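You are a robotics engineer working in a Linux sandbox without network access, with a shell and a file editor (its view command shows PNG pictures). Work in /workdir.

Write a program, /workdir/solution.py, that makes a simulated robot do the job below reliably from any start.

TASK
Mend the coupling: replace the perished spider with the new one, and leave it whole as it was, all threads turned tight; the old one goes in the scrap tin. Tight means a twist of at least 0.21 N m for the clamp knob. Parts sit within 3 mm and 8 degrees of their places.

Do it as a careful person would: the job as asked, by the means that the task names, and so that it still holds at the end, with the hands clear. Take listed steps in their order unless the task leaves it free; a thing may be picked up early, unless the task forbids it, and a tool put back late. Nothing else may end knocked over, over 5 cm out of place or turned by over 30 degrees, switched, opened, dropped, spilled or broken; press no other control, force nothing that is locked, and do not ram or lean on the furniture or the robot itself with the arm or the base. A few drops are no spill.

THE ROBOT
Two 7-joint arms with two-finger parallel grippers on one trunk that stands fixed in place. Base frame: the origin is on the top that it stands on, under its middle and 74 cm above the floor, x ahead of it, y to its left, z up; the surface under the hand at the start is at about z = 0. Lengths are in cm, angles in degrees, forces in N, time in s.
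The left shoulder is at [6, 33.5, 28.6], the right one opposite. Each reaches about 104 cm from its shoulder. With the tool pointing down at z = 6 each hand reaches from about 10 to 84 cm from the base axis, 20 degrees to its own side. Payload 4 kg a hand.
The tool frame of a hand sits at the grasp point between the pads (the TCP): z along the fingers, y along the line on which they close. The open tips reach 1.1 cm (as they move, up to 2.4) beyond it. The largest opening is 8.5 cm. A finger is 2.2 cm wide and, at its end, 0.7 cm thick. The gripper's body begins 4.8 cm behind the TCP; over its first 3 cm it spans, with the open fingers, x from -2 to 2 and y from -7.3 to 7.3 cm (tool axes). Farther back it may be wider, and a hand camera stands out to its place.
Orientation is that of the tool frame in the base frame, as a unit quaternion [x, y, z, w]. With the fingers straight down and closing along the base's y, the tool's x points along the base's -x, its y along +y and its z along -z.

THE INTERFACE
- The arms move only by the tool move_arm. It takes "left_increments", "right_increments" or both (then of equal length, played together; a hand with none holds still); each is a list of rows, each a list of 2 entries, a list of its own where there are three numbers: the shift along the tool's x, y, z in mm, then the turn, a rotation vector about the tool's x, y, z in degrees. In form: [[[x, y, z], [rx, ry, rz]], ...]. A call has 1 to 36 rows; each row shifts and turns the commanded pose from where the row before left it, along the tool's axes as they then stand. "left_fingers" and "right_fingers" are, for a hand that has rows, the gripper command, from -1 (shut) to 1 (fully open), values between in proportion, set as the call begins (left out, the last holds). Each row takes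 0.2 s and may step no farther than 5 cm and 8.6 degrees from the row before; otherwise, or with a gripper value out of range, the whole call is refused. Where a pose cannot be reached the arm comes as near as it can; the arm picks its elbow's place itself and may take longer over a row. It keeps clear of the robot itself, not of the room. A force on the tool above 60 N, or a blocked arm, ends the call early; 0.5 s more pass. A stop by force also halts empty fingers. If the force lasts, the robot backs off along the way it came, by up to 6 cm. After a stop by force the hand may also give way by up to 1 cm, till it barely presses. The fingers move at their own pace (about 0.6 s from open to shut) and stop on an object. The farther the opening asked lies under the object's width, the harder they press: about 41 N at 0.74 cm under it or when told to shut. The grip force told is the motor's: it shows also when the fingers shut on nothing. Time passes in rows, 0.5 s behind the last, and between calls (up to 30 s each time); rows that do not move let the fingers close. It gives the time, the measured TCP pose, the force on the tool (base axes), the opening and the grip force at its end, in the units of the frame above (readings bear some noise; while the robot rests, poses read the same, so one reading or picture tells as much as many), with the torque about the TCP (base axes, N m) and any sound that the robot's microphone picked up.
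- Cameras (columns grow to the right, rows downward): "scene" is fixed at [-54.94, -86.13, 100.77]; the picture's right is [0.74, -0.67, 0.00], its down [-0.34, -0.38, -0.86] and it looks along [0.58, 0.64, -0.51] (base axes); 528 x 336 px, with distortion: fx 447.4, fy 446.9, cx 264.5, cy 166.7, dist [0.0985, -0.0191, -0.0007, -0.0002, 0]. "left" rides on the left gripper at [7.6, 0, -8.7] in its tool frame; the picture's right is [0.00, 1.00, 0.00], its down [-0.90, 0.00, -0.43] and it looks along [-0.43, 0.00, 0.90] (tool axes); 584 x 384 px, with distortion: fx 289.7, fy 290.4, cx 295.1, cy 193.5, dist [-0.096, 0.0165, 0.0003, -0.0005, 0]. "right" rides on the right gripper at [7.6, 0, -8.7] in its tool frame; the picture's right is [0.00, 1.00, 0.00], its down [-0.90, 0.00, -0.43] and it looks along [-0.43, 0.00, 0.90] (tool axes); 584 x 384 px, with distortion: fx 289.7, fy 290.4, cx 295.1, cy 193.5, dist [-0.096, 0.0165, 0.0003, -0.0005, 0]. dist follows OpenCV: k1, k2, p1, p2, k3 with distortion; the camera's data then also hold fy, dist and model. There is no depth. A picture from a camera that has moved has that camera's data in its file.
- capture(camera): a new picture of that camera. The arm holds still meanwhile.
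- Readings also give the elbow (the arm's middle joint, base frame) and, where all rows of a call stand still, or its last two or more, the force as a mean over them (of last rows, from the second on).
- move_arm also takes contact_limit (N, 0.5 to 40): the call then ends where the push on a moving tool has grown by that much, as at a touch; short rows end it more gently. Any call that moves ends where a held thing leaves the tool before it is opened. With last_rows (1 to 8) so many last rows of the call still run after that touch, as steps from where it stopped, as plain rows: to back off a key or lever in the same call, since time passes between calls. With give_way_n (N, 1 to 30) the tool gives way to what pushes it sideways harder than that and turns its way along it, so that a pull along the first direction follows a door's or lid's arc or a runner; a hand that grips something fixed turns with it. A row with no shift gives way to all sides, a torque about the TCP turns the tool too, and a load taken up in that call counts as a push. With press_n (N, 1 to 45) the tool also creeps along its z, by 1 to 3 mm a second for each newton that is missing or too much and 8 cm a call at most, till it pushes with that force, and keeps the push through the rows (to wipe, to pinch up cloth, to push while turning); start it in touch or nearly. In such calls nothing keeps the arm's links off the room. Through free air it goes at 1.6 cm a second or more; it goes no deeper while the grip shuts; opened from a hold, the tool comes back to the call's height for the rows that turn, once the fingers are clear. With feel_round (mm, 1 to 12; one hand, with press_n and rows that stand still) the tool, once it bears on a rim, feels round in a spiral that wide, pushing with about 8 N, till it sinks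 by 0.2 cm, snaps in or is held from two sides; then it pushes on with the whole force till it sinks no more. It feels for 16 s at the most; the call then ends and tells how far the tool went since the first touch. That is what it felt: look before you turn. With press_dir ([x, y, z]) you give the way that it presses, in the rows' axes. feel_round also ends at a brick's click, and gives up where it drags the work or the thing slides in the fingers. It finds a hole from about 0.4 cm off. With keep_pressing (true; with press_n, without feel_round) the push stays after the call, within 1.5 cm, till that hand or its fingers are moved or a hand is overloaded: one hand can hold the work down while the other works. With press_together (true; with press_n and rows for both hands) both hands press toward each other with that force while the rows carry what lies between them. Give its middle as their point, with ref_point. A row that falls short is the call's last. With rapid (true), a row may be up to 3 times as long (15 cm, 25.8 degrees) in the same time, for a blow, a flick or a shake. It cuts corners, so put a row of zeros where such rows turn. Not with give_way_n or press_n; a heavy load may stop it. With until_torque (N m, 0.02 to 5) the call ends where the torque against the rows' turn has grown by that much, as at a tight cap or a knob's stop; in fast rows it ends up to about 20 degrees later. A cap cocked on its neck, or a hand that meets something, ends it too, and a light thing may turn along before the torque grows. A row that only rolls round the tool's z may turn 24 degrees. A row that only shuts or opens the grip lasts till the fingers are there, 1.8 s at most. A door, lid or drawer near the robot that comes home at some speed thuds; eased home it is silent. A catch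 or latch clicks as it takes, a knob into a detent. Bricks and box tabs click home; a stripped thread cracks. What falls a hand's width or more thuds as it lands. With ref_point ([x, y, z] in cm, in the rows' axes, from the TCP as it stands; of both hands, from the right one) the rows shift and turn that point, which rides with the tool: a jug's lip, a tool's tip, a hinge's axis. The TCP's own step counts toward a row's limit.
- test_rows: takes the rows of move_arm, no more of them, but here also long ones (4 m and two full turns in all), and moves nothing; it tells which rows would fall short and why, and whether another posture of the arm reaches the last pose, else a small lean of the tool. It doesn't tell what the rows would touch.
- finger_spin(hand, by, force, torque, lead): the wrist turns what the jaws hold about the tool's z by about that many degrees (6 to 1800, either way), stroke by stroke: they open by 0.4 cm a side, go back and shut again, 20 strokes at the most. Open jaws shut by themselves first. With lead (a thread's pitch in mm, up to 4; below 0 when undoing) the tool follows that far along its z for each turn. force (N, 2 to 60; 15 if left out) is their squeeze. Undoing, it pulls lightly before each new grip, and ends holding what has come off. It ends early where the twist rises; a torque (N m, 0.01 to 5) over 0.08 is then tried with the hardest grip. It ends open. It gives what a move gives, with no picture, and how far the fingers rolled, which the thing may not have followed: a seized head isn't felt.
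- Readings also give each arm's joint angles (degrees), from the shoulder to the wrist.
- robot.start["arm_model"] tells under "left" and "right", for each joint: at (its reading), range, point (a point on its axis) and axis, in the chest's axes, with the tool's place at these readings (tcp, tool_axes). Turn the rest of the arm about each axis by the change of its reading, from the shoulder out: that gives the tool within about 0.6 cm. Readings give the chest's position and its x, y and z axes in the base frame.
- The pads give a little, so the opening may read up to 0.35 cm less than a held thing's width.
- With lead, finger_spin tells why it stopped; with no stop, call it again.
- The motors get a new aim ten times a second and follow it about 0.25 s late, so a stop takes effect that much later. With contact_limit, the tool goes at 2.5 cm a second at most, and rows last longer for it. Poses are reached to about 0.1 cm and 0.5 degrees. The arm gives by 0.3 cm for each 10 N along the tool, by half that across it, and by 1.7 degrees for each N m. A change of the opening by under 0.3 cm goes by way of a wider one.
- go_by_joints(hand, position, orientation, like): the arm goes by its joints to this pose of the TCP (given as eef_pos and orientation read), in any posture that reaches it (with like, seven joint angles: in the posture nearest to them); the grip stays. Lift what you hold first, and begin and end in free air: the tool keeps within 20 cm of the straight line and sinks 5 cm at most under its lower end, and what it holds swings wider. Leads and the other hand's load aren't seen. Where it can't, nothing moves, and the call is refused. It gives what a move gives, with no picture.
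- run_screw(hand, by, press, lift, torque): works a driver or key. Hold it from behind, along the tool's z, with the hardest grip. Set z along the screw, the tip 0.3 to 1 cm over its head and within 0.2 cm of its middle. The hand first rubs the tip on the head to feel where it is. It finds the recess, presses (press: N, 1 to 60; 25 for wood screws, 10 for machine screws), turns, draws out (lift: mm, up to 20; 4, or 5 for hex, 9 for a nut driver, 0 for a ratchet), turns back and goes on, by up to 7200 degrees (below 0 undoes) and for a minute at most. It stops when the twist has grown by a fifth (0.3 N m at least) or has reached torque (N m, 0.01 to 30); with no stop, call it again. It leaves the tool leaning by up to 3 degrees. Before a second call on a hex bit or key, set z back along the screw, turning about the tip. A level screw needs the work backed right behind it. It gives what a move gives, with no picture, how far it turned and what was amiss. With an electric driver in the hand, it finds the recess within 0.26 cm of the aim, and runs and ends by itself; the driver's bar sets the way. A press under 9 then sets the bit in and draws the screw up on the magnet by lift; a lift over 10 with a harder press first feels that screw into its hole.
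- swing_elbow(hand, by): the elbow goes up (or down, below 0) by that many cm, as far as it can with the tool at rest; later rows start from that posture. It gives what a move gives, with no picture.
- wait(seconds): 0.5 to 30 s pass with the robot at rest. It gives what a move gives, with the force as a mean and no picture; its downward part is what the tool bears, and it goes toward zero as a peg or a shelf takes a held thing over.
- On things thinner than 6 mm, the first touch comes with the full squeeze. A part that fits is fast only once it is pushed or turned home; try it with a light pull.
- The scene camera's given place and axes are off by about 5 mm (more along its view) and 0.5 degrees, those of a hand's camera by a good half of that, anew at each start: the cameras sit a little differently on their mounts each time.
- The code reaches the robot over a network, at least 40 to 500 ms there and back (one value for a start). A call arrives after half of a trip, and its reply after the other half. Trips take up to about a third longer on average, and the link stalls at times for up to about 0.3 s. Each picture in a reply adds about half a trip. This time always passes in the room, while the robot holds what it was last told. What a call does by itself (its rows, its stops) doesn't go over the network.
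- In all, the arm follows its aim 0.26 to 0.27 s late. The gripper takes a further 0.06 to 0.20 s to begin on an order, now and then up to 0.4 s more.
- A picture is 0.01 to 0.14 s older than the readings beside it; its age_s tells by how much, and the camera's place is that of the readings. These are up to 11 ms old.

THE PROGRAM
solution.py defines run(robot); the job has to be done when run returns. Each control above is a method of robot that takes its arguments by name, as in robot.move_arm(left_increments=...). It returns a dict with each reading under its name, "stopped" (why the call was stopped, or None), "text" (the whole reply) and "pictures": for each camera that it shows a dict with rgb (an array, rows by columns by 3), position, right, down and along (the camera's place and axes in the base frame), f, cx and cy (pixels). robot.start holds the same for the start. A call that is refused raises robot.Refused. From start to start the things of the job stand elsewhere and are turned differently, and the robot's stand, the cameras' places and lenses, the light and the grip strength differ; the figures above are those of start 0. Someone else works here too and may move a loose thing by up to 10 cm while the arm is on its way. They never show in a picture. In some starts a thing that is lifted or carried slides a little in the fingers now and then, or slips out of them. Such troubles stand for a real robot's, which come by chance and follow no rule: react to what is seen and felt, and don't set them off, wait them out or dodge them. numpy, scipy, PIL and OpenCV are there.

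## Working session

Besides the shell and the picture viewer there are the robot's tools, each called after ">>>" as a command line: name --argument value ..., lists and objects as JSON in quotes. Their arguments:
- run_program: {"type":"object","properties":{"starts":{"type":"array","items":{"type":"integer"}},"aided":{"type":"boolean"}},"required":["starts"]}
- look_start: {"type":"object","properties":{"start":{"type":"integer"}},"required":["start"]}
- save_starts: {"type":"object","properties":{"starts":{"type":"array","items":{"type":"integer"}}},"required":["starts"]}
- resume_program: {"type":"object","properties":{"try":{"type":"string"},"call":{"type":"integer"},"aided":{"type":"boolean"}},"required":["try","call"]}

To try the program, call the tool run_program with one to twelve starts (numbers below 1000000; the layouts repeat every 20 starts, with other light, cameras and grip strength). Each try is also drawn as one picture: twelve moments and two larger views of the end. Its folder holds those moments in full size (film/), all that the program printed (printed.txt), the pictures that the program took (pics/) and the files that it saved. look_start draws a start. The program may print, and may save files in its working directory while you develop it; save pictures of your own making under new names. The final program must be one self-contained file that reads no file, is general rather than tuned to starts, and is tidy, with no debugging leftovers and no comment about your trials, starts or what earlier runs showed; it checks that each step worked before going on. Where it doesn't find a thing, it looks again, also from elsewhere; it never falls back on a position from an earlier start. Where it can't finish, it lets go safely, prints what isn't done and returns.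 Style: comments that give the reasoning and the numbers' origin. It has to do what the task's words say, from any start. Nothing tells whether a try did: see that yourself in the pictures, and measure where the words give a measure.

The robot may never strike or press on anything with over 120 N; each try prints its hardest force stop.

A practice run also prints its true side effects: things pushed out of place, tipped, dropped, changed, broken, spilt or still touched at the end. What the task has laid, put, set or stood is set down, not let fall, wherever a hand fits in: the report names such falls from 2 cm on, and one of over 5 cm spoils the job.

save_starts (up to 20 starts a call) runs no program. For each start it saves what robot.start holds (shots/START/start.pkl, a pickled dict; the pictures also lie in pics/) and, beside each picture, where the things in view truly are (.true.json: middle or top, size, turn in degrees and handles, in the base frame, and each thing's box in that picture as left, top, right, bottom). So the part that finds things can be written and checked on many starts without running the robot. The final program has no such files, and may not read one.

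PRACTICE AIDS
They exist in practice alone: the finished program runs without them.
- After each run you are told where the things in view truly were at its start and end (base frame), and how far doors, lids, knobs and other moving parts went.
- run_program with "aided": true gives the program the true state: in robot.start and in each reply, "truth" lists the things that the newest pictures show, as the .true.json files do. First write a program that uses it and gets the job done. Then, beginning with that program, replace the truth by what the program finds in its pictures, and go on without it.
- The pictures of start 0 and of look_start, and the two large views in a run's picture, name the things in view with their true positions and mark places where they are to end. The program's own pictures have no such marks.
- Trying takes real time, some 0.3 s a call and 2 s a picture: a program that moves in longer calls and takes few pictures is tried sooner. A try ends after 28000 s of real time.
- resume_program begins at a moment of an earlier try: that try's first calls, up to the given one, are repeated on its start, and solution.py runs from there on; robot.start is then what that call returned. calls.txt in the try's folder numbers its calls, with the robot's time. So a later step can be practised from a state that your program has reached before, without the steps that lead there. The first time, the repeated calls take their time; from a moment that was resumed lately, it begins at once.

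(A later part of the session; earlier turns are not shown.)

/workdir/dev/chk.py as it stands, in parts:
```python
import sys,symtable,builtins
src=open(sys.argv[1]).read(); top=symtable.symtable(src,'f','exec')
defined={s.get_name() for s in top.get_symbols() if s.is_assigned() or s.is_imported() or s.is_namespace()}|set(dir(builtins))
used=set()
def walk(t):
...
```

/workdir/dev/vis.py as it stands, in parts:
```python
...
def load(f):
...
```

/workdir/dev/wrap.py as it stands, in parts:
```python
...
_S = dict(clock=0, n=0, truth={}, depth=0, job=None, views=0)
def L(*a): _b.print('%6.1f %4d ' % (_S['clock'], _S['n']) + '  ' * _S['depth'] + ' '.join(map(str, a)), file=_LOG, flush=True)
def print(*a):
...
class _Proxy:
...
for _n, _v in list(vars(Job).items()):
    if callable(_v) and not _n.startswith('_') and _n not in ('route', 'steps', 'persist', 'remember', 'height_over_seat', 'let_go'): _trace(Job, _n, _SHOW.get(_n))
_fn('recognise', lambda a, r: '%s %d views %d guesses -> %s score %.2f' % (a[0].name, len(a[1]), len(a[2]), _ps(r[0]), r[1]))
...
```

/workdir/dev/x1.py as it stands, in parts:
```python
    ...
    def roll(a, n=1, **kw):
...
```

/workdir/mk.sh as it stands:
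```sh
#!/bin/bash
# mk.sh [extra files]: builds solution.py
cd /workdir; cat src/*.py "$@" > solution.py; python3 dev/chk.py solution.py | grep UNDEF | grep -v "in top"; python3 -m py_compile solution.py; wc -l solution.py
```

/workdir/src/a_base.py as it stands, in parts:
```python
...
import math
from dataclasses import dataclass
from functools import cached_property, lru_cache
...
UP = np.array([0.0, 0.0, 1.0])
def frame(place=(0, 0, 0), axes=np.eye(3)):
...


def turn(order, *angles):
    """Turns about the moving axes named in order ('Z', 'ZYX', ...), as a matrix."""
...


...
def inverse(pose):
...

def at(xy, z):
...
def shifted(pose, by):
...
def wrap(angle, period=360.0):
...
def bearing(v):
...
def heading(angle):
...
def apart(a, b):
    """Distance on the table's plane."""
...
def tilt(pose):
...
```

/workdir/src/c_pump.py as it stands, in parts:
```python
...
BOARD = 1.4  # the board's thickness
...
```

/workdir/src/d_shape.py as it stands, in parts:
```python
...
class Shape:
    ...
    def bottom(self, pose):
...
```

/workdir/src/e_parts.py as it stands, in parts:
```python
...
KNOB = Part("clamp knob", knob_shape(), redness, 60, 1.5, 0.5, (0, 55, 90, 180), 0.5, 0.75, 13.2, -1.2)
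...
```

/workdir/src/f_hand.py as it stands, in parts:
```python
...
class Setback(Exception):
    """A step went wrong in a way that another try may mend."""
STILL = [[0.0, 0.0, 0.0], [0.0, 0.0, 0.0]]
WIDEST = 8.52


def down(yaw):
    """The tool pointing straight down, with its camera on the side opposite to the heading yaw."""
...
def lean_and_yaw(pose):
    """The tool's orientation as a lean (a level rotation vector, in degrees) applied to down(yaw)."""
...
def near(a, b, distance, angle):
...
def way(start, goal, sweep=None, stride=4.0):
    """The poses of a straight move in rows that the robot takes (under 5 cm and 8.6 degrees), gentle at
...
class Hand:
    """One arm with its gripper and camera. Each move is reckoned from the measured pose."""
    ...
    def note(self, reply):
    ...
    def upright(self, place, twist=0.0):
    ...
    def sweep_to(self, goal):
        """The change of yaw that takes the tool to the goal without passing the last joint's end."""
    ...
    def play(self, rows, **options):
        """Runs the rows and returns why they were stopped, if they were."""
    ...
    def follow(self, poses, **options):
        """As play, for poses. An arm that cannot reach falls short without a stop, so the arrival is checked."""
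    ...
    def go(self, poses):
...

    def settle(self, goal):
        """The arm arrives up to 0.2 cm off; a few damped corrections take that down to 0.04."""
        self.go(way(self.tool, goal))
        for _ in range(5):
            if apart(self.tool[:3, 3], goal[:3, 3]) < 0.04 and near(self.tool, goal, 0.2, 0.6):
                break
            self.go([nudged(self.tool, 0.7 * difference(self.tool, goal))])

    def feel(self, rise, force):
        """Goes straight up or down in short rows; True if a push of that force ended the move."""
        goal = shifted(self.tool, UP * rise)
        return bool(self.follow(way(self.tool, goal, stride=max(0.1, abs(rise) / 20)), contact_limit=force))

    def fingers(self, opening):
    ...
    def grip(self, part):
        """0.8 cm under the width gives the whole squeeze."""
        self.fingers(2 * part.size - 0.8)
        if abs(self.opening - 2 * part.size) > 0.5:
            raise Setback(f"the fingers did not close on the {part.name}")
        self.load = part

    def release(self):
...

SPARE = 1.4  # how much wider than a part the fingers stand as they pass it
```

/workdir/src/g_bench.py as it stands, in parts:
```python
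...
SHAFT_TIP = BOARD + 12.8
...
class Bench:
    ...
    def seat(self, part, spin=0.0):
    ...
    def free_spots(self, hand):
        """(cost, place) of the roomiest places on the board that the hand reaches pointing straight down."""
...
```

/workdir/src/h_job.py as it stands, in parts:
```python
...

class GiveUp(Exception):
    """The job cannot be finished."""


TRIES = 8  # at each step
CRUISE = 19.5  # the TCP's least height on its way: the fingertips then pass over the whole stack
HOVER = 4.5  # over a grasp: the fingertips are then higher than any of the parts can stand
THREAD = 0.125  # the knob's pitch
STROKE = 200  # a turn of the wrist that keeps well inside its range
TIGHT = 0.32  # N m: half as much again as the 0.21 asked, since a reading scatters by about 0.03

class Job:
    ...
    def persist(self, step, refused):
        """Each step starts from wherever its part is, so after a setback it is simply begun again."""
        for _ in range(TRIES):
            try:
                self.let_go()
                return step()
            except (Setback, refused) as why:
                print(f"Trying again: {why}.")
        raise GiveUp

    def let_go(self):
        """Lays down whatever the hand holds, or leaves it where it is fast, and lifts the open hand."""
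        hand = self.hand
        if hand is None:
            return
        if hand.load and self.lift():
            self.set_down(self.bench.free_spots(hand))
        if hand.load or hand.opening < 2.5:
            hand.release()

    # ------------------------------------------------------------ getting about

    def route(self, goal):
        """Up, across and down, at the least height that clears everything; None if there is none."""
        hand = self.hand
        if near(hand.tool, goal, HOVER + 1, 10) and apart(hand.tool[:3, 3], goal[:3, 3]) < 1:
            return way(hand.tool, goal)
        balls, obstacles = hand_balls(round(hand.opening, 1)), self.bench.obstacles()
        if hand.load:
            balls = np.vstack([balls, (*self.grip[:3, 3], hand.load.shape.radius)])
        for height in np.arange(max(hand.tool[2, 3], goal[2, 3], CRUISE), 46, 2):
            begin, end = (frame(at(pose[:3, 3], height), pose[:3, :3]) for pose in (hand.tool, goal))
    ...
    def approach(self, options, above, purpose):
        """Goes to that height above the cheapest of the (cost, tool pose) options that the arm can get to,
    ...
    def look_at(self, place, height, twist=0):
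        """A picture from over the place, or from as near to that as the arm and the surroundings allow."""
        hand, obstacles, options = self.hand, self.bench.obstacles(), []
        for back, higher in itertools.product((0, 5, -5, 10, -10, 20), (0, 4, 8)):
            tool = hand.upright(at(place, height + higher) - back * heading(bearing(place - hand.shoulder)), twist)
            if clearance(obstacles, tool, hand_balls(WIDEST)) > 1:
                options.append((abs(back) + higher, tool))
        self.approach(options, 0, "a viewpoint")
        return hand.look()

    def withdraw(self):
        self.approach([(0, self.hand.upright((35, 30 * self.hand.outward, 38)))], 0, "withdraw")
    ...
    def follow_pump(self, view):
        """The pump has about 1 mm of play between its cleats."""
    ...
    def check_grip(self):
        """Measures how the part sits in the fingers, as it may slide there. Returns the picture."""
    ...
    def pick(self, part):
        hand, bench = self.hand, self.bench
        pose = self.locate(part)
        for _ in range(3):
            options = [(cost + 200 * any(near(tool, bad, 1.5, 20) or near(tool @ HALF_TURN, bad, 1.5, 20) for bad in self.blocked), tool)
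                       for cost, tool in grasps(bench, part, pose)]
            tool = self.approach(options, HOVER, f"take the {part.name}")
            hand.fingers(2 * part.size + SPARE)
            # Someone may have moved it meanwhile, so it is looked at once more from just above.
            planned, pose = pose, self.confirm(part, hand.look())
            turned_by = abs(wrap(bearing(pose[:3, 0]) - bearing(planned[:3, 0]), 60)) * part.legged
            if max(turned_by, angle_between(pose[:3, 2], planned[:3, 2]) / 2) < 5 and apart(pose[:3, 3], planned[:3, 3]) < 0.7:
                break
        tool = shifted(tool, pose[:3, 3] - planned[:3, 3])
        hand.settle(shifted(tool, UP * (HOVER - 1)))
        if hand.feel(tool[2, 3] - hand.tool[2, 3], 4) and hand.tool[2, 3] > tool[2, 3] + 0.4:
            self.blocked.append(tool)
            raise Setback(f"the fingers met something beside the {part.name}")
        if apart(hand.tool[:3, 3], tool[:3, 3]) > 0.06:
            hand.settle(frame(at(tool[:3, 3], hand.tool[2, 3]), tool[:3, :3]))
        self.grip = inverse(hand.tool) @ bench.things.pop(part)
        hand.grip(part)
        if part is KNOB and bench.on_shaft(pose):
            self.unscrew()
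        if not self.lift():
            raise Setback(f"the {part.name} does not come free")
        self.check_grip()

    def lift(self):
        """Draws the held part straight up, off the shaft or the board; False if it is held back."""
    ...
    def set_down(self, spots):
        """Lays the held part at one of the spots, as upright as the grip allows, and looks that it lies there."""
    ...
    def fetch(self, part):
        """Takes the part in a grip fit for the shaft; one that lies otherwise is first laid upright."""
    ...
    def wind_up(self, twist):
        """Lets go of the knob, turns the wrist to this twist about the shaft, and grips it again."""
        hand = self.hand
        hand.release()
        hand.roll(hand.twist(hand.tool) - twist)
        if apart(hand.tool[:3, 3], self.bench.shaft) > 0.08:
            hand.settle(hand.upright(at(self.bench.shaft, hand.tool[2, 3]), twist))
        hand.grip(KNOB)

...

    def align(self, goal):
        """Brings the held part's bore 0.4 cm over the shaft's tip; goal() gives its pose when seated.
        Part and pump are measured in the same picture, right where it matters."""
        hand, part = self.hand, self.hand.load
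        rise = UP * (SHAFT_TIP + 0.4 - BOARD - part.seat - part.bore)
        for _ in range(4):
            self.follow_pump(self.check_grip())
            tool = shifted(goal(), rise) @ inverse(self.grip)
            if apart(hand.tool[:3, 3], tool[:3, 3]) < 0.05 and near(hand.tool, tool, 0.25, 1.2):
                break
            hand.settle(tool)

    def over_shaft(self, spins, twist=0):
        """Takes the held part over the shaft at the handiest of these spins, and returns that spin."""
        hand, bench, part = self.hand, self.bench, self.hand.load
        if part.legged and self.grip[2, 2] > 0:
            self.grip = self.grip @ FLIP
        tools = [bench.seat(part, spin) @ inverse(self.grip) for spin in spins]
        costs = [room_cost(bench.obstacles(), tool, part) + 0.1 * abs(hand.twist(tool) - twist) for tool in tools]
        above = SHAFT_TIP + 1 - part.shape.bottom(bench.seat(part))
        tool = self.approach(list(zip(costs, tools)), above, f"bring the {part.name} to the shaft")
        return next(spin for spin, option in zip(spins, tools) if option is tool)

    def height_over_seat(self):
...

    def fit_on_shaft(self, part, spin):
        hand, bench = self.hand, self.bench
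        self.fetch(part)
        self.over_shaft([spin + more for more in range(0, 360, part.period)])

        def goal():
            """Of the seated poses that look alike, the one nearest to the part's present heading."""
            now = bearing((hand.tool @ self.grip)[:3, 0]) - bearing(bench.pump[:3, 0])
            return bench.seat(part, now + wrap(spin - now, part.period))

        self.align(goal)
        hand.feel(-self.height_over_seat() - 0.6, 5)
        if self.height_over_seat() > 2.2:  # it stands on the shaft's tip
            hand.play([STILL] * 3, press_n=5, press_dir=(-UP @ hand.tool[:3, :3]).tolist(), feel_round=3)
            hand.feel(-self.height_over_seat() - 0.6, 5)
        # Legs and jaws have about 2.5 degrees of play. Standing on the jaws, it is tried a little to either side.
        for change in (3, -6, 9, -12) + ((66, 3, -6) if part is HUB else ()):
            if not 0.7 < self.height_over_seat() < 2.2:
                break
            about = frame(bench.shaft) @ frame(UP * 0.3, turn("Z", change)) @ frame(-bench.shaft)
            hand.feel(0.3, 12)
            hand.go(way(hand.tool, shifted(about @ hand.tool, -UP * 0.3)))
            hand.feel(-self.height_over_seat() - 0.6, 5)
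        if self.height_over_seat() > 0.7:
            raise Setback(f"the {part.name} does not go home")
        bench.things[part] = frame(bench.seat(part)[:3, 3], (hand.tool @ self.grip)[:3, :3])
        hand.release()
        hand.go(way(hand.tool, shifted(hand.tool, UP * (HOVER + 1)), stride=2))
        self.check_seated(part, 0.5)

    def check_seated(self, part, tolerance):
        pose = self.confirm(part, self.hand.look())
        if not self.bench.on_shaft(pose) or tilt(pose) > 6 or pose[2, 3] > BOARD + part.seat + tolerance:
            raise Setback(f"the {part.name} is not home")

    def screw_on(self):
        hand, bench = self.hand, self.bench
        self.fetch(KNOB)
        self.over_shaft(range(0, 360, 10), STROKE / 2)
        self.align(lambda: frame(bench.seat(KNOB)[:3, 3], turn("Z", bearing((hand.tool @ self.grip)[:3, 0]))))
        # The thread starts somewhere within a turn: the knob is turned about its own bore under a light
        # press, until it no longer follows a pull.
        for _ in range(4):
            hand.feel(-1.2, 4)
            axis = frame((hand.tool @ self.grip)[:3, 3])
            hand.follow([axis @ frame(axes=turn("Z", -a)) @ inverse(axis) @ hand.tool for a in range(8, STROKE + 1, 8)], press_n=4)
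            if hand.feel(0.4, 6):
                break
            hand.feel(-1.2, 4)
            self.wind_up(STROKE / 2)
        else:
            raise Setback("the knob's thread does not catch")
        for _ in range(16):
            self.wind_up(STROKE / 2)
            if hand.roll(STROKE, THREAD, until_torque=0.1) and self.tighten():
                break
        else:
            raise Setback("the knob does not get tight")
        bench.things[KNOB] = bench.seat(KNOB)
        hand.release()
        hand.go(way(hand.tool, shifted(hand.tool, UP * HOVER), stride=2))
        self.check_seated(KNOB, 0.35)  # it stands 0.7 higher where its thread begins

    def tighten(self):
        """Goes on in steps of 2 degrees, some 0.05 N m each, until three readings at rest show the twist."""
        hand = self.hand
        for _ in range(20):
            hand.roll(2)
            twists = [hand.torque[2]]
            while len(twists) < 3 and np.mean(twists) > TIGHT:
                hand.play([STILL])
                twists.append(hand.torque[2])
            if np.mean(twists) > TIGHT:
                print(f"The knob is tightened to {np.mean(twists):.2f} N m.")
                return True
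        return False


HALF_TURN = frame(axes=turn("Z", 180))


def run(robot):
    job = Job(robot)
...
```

>>> resume_program --try "012_start0" --call 207 --aided true

```text
start 0: the program ran to its end; ended at 543 s after 56 calls; force stops 0; side effects: cpl spider is still touched; picture: runs/015_start0/film.png
truly, at the start (base frame, cm): new spider middle [21.8, 7.4, 2.1], turned 24.0 degrees; pulley hub middle [29.5, 29.0, 11.3], turned -90.0 degrees; clamp knob middle [29.5, 29.0, 14.6], turned -90.0 degrees; perished spider middle [29.5, 29.0, 9.9], turned -90.0 degrees; cpl scrap top [38.0, 9.0, 1.8], turned -90.0 degrees; lid middle [62.5, -8.0, 17.3], turned -90.0 degrees; spray can middle [62.5, -8.0, 8.9], turned -90.0 degrees; scrap tin middle [38.0, 9.0, 2.8], turned -90.0 degrees; coupling leaflet middle [56.7, 23.5, 13.3], turned -91.0 degrees; oil pump middle [29.5, 29.0, 7.8], turned -90.0 degrees; coupling board middle [29.5, 29.0, 1.3], turned -90.0 degrees; ear defenders middle [56.5, -24.0, 4.1], turned -110.0 degrees
truly, at the end (base frame, cm): new spider middle [29.5, 29.1, 15.2], turned -30.0 degrees; pulley hub middle [27.5, 56.9, 3.5], turned -30.0 degrees; clamp knob middle [31.6, 47.0, 2.6], turned -106.0 degrees; perished spider middle [37.9, 9.0, 2.5], turned -90.0 degrees; cpl scrap top [38.0, 9.0, 1.8], turned -90.0 degrees; oil pump middle [29.5, 29.0, 7.8], turned -90.0 degrees; coupling board middle [29.5, 29.0, 1.3], turned -90.0 degrees; scrap tin middle [38.0, 9.0, 2.8], turned -90.0 degrees; coupling leaflet middle [56.7, 23.5, 13.3], turned -91.0 degrees
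```

```bash
cd /workdir; grep -h RES runs/014_start0/log.txt runs/015_start0/log.txt | cut -c12-420
```

```text
 RES aim 0.10 off [0.09 0.08] |0.12| depth 1.50 stop False then [0.13 0.02] | [29.5, 29.0, 13.6] tilt 1 pump [29.5, 29.0]
 RES aim 0.10 off [-0.11  0.07] |0.13| depth 0.17 stop True then [-0.12  0.08] FEEL depth 3.77 at [ 0.26 -0.01]: stopped in row 3 (left hand): it sank and bears again, or is held from two sides; the commanded pose is now the measured oneleft joints allow a turn about the tool's z of: [270.0, -170.0] the left tool went since the first touch: [0.37, -0.1, -3.59] stopped in row 3 (left hand): it sank and bear
 RES aim 0.15 off [ 0.   -0.13] |0.13| depth 0.18 stop True then [ 0.05 -0.19] FEEL depth 3.81 at [ 0.19 -0.06]: stopped in row 3 (left hand): it sank and bears again, or is held from two sides; the commanded pose is now the measured oneleft joints allow a turn about the tool's z of: [280.0, -170.0] the left tool went since the first touch: [0.12, 0.15, -3.6] stopped in row 3 (left hand): it sank and bears
 RES aim 0.15 off [0.12 0.15] |0.19| depth 1.20 stop True then [0.17 0.04] | [29.5, 29.0, 13.9] tilt 0 pump [29.5, 29.0]
 RES aim 0.20 off [-0.16 -0.04] |0.16| depth 0.18 stop True then [-0.16 -0.04] FEEL depth 3.79 at [ 0.16 -0.02]: stopped in row 3 (left hand): it sank and bears again, or is held from two sides; the commanded pose is now the measured oneleft joints allow a turn about the tool's z of: [280.0, -170.0] the left tool went since the first touch: [0.33, 0.01, -3.61] stopped in row 3 (left hand): it sank and bear
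 RES aim 0.20 off [ 0.2  -0.11] |0.23| depth 1.38 stop False then [ 0.21 -0.06] | [29.5, 28.9, 13.8] tilt 0 pump [29.5, 29.0]
 RES aim 0.25 off [-0.03  0.29] |0.29| depth 0.19 stop True then [-0.04  0.3 ] FEEL depth 3.82 at [ 0.23 -0.06]: stopped in row 3 (left hand): it sank and bears again, or is held from two sides; the commanded pose is now the measured oneleft joints allow a turn about the tool's z of: [280.0, -170.0] the left tool went since the first touch: [0.28, -0.37, -3.6] stopped in row 3 (left hand): it sank and bear
 RES aim 0.25 off [-0.07 -0.14] |0.16| depth 0.18 stop True then [-0.01 -0.2 ] FEEL depth 3.81 at [0.19 0.01]: stopped in row 3 (left hand): it sank and bears again, or is held from two sides; the commanded pose is now the measured oneleft joints allow a turn about the tool's z of: [270.0, -170.0] the left tool went since the first touch: [0.19, 0.2, -3.6] stopped in row 3 (left hand): it sank and bears ag
 RES aim 0.30 off [0.3  0.05] |0.30| depth 1.40 stop False then [ 0.24 -0.02] | [29.5, 29.0, 13.8] tilt 0 pump [29.5, 29.0]
 RES aim 0.30 off [-0.18  0.09] |0.20| depth 0.21 stop True then [-0.18  0.09] FEEL depth 3.80 at [0.22 0.01]: stopped in row 3 (left hand): it sank and bears again, or is held from two sides; the commanded pose is now the measured oneleft joints allow a turn about the tool's z of: [270.0, -180.0] the left tool went since the first touch: [0.44, -0.11, -3.6] stopped in row 3 (left hand): it sank and bears 
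 RES aim 0.40 off [ 0.13 -0.4 ] |0.42| depth 0.20 stop True then [ 0.07 -0.47] FEEL depth 3.79 at [ 0.17 -0.06]: stopped in row 3 (left hand): it sank and bears again, or is held from two sides; the commanded pose is now the measured oneleft joints allow a turn about the tool's z of: [280.0, -180.0] the left tool went since the first touch: [0.07, 0.37, -3.6] stopped in row 3 (left hand): it sank and bears
 RES aim 0.40 off [0.2  0.26] |0.33| depth 0.27 stop True then [0.25 0.14] FEEL depth 3.79 at [0.23 0.03]: stopped in row 3 (left hand): it sank and bears again, or is held from two sides; the commanded pose is now the measured oneleft joints allow a turn about the tool's z of: [280.0, -170.0] the left tool went since the first touch: [-0.03, -0.26, -3.59] stopped in row 3 (left hand): it sank and bears ag
 RES aim 0.10 off [ 0.16 -0.08] |0.18| depth 1.39 stop False then [ 0.11 -0.02] | [29.6, 29.0, 13.7] tilt 1 pump [29.5, 29.0]
 RES aim 0.10 off [0.   0.05] |0.05| depth 1.29 stop False then [-0.02  0.07] | [29.5, 29.1, 13.8] tilt 1 pump [29.5, 29.0]
 RES aim 0.15 off [-0.01 -0.23] |0.23| depth 0.28 stop True then [-0.01 -0.2 ] FEEL depth 5.19 at [ 0.08 -0.12]: left joints allow a turn about the tool's z of: [260.0, -300.0] the left tool went since the first touch: [0.06, 0.08, -4.87] | [29.5, 28.9, 9.9] tilt 0 pump [29.5, 29.0]
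 RES aim 0.15 off [0.11 0.19] |0.22| depth 1.43 stop False then [0.12 0.07] | [29.6, 29.1, 13.7] tilt 0 pump [29.5, 29.0]
 RES aim 0.20 off [-0.15 -0.02] |0.15| depth 1.31 stop False then [-0.07  0.02] | [29.4, 29.0, 13.8] tilt 1 pump [29.5, 29.0]
 RES aim 0.20 off [ 0.17 -0.11] |0.20| depth 1.17 stop True then [ 0.11 -0.08] | [29.6, 28.9, 13.9] tilt 1 pump [29.5, 29.0]
 RES aim 0.25 off [0.   0.17] |0.17| depth 0.36 stop True then [-0.01  0.11] FEEL depth 5.12 at [ 0.04 -0.04]: stopped in row 3 (left hand): it sank and bears again, or is held from two sides; the commanded pose is now the measured oneleft joints allow a turn about the tool's z of: [260.0, -190.0] the left tool went since the first touch: [-0.01, -0.16, -3.93] stopped in row 3 (left hand): it sank and bear
 RES aim 0.25 off [-0.13 -0.17] |0.21| depth 0.30 stop True then [-0.11 -0.14] FEEL depth 5.18 at [ 0.03 -0.05]: left joints allow a turn about the tool's z of: [260.0, -200.0] the left tool went since the first touch: [0.15, 0.08, -4.91] | [29.5, 28.9, 9.9] tilt 0 pump [29.5, 29.0]
 RES aim 0.30 off [0.2  0.16] |0.26| depth 0.28 stop True then [0.2  0.12] FEEL depth 5.19 at [0.16 0.04]: left joints allow a turn about the tool's z of: [260.0, -200.0] the left tool went since the first touch: [-0.05, -0.04, -4.9] | [29.6, 29.0, 9.9] tilt 0 pump [29.5, 29.0]
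 RES aim 0.30 off [-0.26  0.13] |0.29| depth 0.20 stop True then [-0.21  0.17] FEEL depth 5.21 at [0.07 0.  ]: left joints allow a turn about the tool's z of: [260.0, -300.0] the left tool went since the first touch: [0.27, -0.15, -5.0] | [29.5, 29.0, 9.9] tilt 0 pump [29.5, 29.0]
 RES aim 0.40 off [ 0.23 -0.48] |0.53| depth 0.21 stop True then [ 0.15 -0.4 ] FEEL depth 5.19 at [ 0.13 -0.02]: left joints allow a turn about the tool's z of: [260.0, -300.0] the left tool went since the first touch: [-0.03, 0.39, -4.98] | [29.6, 29.0, 9.9] tilt 1 pump [29.5, 29.0]
 RES aim 0.40 off [0.17 0.34] |0.38| depth 0.21 stop True then [0.15 0.3 ] FEEL depth 5.19 at [0.1  0.04]: left joints allow a turn about the tool's z of: [260.0, -300.0] the left tool went since the first touch: [-0.05, -0.26, -5.0] | [29.6, 29.0, 9.9] tilt 0 pump [29.5, 29.0]
```

```bash
cd /workdir; cat > dev/x3.py <<'E'
def run(robot):
    robot = _Proxy(robot)
    robot.start['pictures'] = dict(left=robot.capture(camera='left')['pictures']['left'])
    if 'arm_model' not in robot.start: robot.start['arm_model'] = dict(left=dict(point=[[0,0,0],[6,33.5,0]]))
    h = Hand(robot, 'left')
    home = frame(h.tool[:3, 3], down(lean_and_yaw(h.tool)[1]))
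    z0 = home[2, 3]
    centre = np.array([29.49, 28.99])
    def T():
        t = _S['truth']['clamp knob']; return '%s yaw %s tilt %s' % (t['centre'], t['yaw'], t['tilt'])
    for i, d in enumerate([0.0, 0.1, 0.15, 0.2, 0.2, 0.25, 0.3, 0.3, 0.4, 0.5]):
        g = frame(at(centre, z0) + d * heading(137 * i), home[:3, :3])
        h.follow(way(h.tool, shifted(g, UP * 0.5), h.sweep_to(g)))
        h.go(way(h.tool, shifted(g, -UP * 0.2), stride=0.2))
        off = h.tool[:2, 3] - centre
        st = h.feel(-1.2, 4)
        out = 'aim %.2f off %s |%.2f| depth %.2f then %s %s' % (d, off, np.linalg.norm(off), z0 - h.tool[2, 3], h.tool[:2, 3] - centre, T())
        if i % 2 and d > 0.15:
            r = robot.move_arm(left_increments=[STILL] * 3, press_n=5, feel_round=4); h.note(r)
            out += '\n      FEEL depth %.2f at %s: %s' % (z0 - h.tool[2, 3], h.tool[:2, 3] - centre, (r['stopped'] or '')[:90])
        h.play([[[0, 0, 0], [0, 0, 8]]] * 25, press_n=4)
        out += '\n      TURNED depth %.2f at %s %s' % (z0 - h.tool[2, 3], h.tool[:2, 3] - centre, T())
        caught = h.feel(0.4, 6)
        out += ' caught %s' % caught
        n = 0
        while caught and n < 4:
            if n: h.fingers(4.4); h.roll(200); h.fingers(2.2)
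            h.roll(-200, THREAD); n += 1
            caught = h.feel(0.5, 6)
        L('RES', out, 'undone after', n, T())
E
./mk.sh dev/wrap.py dev/x3.py
```

```text
1491 solution.py
```

>>> resume_program --try "012_start0" --call 281 --aided true

```text
start 0: the program ran to its end; ended at 720 s after 76 calls; force stops 0; side effects: cpl knob is still touched; picture: runs/016_start0/film.png
truly, at the start (base frame, cm): new spider middle [21.8, 7.4, 2.1], turned 24.0 degrees; pulley hub middle [29.5, 29.0, 11.3], turned -90.0 degrees; clamp knob middle [29.5, 29.0, 14.6], turned -90.0 degrees; perished spider middle [29.5, 29.0, 9.9], turned -90.0 degrees; cpl scrap top [38.0, 9.0, 1.8], turned -90.0 degrees; lid middle [62.5, -8.0, 17.3], turned -90.0 degrees; spray can middle [62.5, -8.0, 8.9], turned -90.0 degrees; scrap tin middle [38.0, 9.0, 2.8], turned -90.0 degrees; coupling leaflet middle [56.7, 23.5, 13.3], turned -91.0 degrees; oil pump middle [29.5, 29.0, 7.8], turned -90.0 degrees; coupling board middle [29.5, 29.0, 1.3], turned -90.0 degrees; ear defenders middle [56.5, -24.0, 4.1], turned -110.0 degrees
truly, at the end (base frame, cm): new spider middle [29.4, 29.1, 9.9], turned -30.0 degrees; pulley hub middle [29.4, 29.1, 11.4], turned -91.0 degrees; clamp knob middle [29.2, 29.1, 15.8], turned 161.0 degrees; perished spider middle [37.8, 9.0, 2.5], turned -90.0 degrees; cpl scrap top [38.0, 9.0, 1.8], turned -90.0 degrees; oil pump middle [29.4, 29.1, 7.8], turned -90.0 degrees; coupling board middle [29.5, 29.0, 1.3], turned -90.0 degrees; scrap tin middle [38.0, 9.0, 2.8], turned -90.0 degrees; coupling leaflet middle [56.7, 23.5, 13.3], turned -91.0 degrees
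```

```bash
cd /workdir; d=$(ls -d runs/*_start0 | tail -1); echo $d; grep -h "RES\|FEEL\|TURNED" $d/log.txt | sed 's/  */ /g' | cut -c1-250
```

```text
runs/016_start0
 486.3 8 RES aim 0.00 off [-0.03 0.06] |0.07| depth 0.55 then [ 0. -0.03] [29.5, 29.0, 15.3] yaw -49.0 tilt 0
 TURNED depth 0.61 at [ 0.04 -0.01] [29.5, 29.0, 15.3] yaw 111.0 tilt 0 caught True undone after 1 [29.6, 28.9, 15.9] yaw -49.0 tilt 0
 515.4 20 RES aim 0.10 off [-0.1 0.08] |0.13| depth 0.47 then [-0.01 0. ] [29.5, 29.0, 15.3] yaw -50.0 tilt 0
 TURNED depth 0.57 at [0.01 0. ] [29.5, 29.0, 15.3] yaw 110.0 tilt 0 caught True undone after 2 [29.4, 29.1, 15.9] yaw 150.0 tilt 0
 533.0 27 RES aim 0.15 off [-0.19 -0.2 ] |0.28| depth 0.34 then [-0.03 -0.08] [29.5, 29.0, 15.3] yaw 153.0 tilt 0
 TURNED depth 0.41 at [0.01 0.02] [29.5, 29.0, 15.3] yaw -46.0 tilt 0 caught True undone after 1 [29.4, 28.9, 15.9] yaw 154.0 tilt 0
 568.0 35 RES aim 0.20 off [0.12 0.13] |0.18| depth 0.32 then [ 0.01 -0.02] [29.5, 29.0, 15.3] yaw 156.0 tilt 0
 FEEL depth 0.33 at [-0.03 0.04]: 
 TURNED depth 0.43 at [-0.02 0.01] [29.5, 29.0, 15.3] yaw -39.0 tilt 0 caught True undone after 1 [29.2, 29.2, 15.9] yaw 161.0 tilt 1
 585.7 42 RES aim 0.20 off [-0.16 -0.12] |0.20| depth 0.34 then [-0.05 -0.01] [29.4, 29.0, 15.3] yaw 159.0 tilt 0
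 TURNED depth 0.43 at [-0.05 0.02] [29.4, 29.0, 15.3] yaw -40.0 tilt 0 caught True undone after 1 [29.3, 29.0, 15.9] yaw 160.0 tilt 0
 620.4 50 RES aim 0.25 off [ 0.21 -0.15] |0.26| depth 0.29 then [ 0.03 -0.04] [29.5, 29.0, 15.3] yaw 160.0 tilt 0
 FEEL depth 0.29 at [-0.01 -0.01]: 
 TURNED depth 0.39 at [0. 0.03] [29.5, 29.1, 15.3] yaw -40.0 tilt 0 caught True undone after 1 [29.5, 28.9, 15.9] yaw 160.0 tilt 1
 637.7 57 RES aim 0.30 off [-0.17 0.34] |0.38| depth 0.28 then [-0.14 0.36] [29.3, 29.3, 15.4] yaw 160.0 tilt 1
 TURNED depth 0.39 at [-0.02 0.07] [29.5, 29.1, 15.3] yaw -40.0 tilt 0 caught True undone after 1 [29.4, 29.3, 15.9] yaw 160.0 tilt 0
 662.4 63 RES aim 0.30 off [-0.08 -0.26] |0.27| depth 0.25 then [ 0. -0.22] [29.5, 28.8, 15.4] yaw 160.0 tilt 0
 FEEL depth 0.29 at [-0.82 0.26]: 
 TURNED depth 0.27 at [-0.71 0.26] [28.8, 29.3, 15.4] yaw -40.0 tilt 1 caught False undone after 0 [28.7, 29.3, 15.6] yaw -40.0 tilt 1
 679.7 68 RES aim 0.40 off [0.43 0.06] |0.43| depth 0.27 then [0.39 0.1 ] [29.9, 29.1, 15.4] yaw 160.0 tilt 1
 TURNED depth 0.30 at [0.44 0.14] [29.9, 29.1, 15.4] yaw -40.0 tilt 0 caught False undone after 0 [29.9, 29.1, 15.7] yaw -40.0 tilt 0
 720.3 76 RES aim 0.50 off [-0.4 0.2] |0.45| depth 0.27 then [-0.4 0.2] [29.1, 29.2, 15.4] yaw 160.0 tilt 0
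 FEEL depth 0.33 at [-0.13 0.13]: 
 TURNED depth 0.44 at [-0.12 0.07] [29.4, 29.1, 15.3] yaw -39.0 tilt 0 caught True undone after 1 [29.2, 29.1, 15.8] yaw 161.0 tilt 0
```

```bash
cd /workdir; python3 - <<'E'
import re
def sub(f, a, b):
    s = open(f).read()
    assert s.count(a) == 1, (f, s.count(a), a[:60])
    open(f, 'w').write(s.replace(a, b))
def between(f, start, end, new):
    s = open(f).read()
    i = s.index(start); j = s.index(end, i) if end else len(s)
    open(f, 'w').write(s[:i] + new + s[j:])
F, G, H = 'src/f_hand.py', 'src/g_bench.py', 'src/h_job.py'
sub(F, '\n\nSPARE = 1.4  # how much wider than a part the fingers stand as they pass it\n', '')
sub(F, 'WIDEST = 8.52\n', 'WIDEST = 8.52\nSPARE = 1.4  # how much wider than a part the fingers stand as they pass it\nHALF_TURN = frame(axes=turn("Z", 180))\n')
between(F, '    def settle(', '    def feel(', '''    def settle(self, place):
        """The joints' play leaves the tool up to 0.2 cm beside a place; a few damped shifts take most of that out."""
        for _ in range(3):
            if apart(self.tool[:3, 3], place) > 0.07:
                self.go([shifted(self.tool, 0.6 * at(place - self.tool[:3, 3], 0))])

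''')
sub(F, '''        if abs(self.opening - 2 * part.size) > 0.5:
            raise''', '''        if abs(self.opening - 2 * part.size) > 0.5:
            self.release()
            raise''')
sub(H, 'HALF_TURN = frame(axes=turn("Z", 180))\n\n\n', '')
sub(H, '''        hand.settle(shifted(tool, UP * (HOVER - 1)))
''', '''        hand.go(way(hand.tool, shifted(tool, UP * (HOVER - 1))))
''')
sub(H, '''        if apart(hand.tool[:3, 3], tool[:3, 3]) > 0.06:
            hand.settle(frame(at(tool[:3, 3], hand.tool[2, 3]), tool[:3, :3]))
''', '''        hand.settle(tool[:3, 3])
''')
sub(H, '''        if apart(hand.tool[:3, 3], self.bench.shaft) > 0.08:
            hand.settle(hand.upright(at(self.bench.shaft, hand.tool[2, 3]), twist))
''', '''        if tilt(hand.tool) < 179:
            hand.go(way(hand.tool, hand.upright(at(self.bench.shaft, hand.tool[2, 3]), twist)))
        hand.settle(self.bench.shaft)
''')
sub(H, '''        self.approach(options, 0, "a viewpoint")
''', '''        self.approach(options, 0, "a viewpoint")
        if not hand.load and hand.opening < WIDEST - 0.3:
            hand.fingers(WIDEST)
''')
between(H, '    def let_go(', '    # ----', '''    def let_go(self):
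        """Lays down whatever the hand holds, or leaves it where it is fast."""
        hand = self.hand
        if hand and hand.load:
            if self.lift():
                self.set_down(self.bench.free_spots(hand))
            else:
                hand.release()

    def give_up(self, refused):
        """Ends with the hand empty and clear; a part for which no place is found is put down where it is."""
        def lower():
            if self.hand.load:
                self.hand.feel(-self.hand.load.shape.bottom(self.hand.tool @ self.grip), 4)
                self.hand.release()

        for step in (self.let_go, self.let_go, lower, self.withdraw) if self.hand else ():
            with suppress(Setback, refused):
                step()

''')
between(H, '    def align(', '    def over_shaft(', '''    def align(self, goal):
        """Brings the held part's bore 0.4 cm over the shaft's tip; goal() gives its pose when seated.
        Part and pump are measured in the same picture, right where it matters."""
        hand, part = self.hand, self.hand.load
        rise = UP * (SHAFT_TIP + 0.4 - BOARD - part.seat - part.bore)
        for _ in range(3):
            self.follow_pump(self.check_grip())
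            tool = shifted(goal(), rise) @ inverse(self.grip)
            if apart(hand.tool[:3, 3], tool[:3, 3]) < 0.1 and near(hand.tool, tool, 0.3, 1.2):
                break
            hand.go(way(hand.tool, tool))
            hand.settle(tool[:3, 3])

''')
between(H, '    def fit_on_shaft(', '    def check_seated(', '''    def press(self, poses, **options):
        """Follows the poses while the held part is pressed straight down with a light 4 N."""
        return self.hand.follow(poses, press_n=4, press_dir=(-UP @ self.hand.tool[:3, :3]).tolist(), **options)

    def spun(self, angle, step):
        """The tool's poses that turn the held part about the vertical through its own middle."""
        middle = frame((self.hand.tool @ self.grip)[:3, 3])
        return [middle @ frame(axes=turn("Z", a)) @ inverse(middle) @ self.hand.tool
                for a in np.linspace(0, angle, math.ceil(abs(angle) / step) + 1)[1:]]

    def fit_on_shaft(self, part, spin):
        hand, bench = self.hand, self.bench
        self.fetch(part)
        self.over_shaft([spin + more for more in range(0, 360, part.period)])

        def goal():
            """Of the seated poses that look alike, the one nearest to the part's present heading."""
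            now = bearing((hand.tool @ self.grip)[:3, 0]) - bearing(bench.pump[:3, 0])
            return bench.seat(part, now + wrap(spin - now, part.period))

        def push(force):
            hand.feel(-self.height_over_seat() - 0.6, force)

        self.align(goal)
        push(5)
        if self.height_over_seat() > SHAFT_TIP - BOARD - part.seat - part.bore - 0.5:  # it stands on the shaft's tip
            self.press([hand.tool] * 3, feel_round=4)
        elif self.height_over_seat() > 0.25:  # it rubs on the shaft or on a jaw
            push(10)
        # Legs and jaws mesh with about 2.5 degrees of play. If it stands on the jaws, 1.3 cm too high, it is
        # turned slowly till it drops between them and the twist rises, and then eased off the flank it has met.
        for angle in (-10, 30, 35, 35, 35)[:part.period // 30 + 1]:
            if 0.7 < self.height_over_seat() < 2.0 and self.press(self.spun(angle, 1.0), until_torque=0.12):
                hand.go(self.spun(-math.copysign(2, angle), 2))
                push(10)
        if self.height_over_seat() > 0.7:
            raise Setback(f"the {part.name} does not go home")
        bench.things[part] = frame(bench.seat(part)[:3, 3], (hand.tool @ self.grip)[:3, :3])
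        hand.release()
        hand.go(way(hand.tool, shifted(hand.tool, UP * (HOVER + 1)), stride=2))
        self.check_seated(part, 0.5)

''')
between(H, '    def screw_on(', None, '''    def screw_on(self):
        hand, bench = self.hand, self.bench
        self.fetch(KNOB)
        self.over_shaft(range(0, 360, 10), STROKE / 2)
        self.align(lambda: frame(bench.seat(KNOB)[:3, 3], turn("Z", bearing((hand.tool @ self.grip)[:3, 0]))))
        # The knob is turned about its own bore under a light press; on its thread it no longer follows a pull.
        hand.feel(-1.2, 4)
        self.press(self.spun(-STROKE, 8))
        if not hand.feel(0.4, 6):
            raise Setback("the knob's thread does not catch")
        for _ in range(16):
            self.wind_up(STROKE / 2)
            if hand.roll(STROKE, THREAD, until_torque=0.1) and self.tighten():
                break
        else:
            raise Setback("the knob does not get tight")
        bench.things[KNOB] = bench.seat(KNOB)
        hand.release()
        hand.go(way(hand.tool, shifted(hand.tool, UP * HOVER), stride=2))
        self.check_seated(KNOB, 0.35)  # it stands 0.7 higher where its thread begins

    def tighten(self):
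        """Once the knob bears, each degree adds about 0.02 N m. The reading sags as soon as the hand rests,
        so it only ever tells too little: the knob goes on in steps of 2 degrees till two readings show enough."""
        twists = [0.0]
        for _ in range(24):
            self.hand.roll(2)
            twists = sorted(twists + [self.hand.torque[2]])
            if twists[-2] >= TIGHT:
                print(f"The knob is tightened to {twists[-1]:.2f} N m.")
                return True
        return False


def run(robot):
    job = Job(robot)
    steps = job.steps()
    for done, (_, step) in enumerate(steps):
        if not job.persist(step, robot.Refused):
            job.give_up(robot.Refused)
            print("Not done: " + "; ".join(name for name, _ in steps[done:]) + ".")
            return
    print("The coupling is mended.")
''')
sub(H, '''class GiveUp(Exception):
    """The job cannot be finished."""


''', '')
sub(H, '''                return step()
''', '''                step()
                return True
''')
sub(H, '        raise GiveUp\n', '        return False\n')
sub(H, 'TIGHT = 0.32  #', 'TIGHT = 0.31  #')
sub('src/a_base.py', 'from dataclasses', 'from contextlib import suppress\nfrom dataclasses')
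sub('dev/wrap.py', "'let_go')", "'let_go', 'spun')")
E
./mk.sh dev/wrap.py
```

```text
1469 solution.py
```

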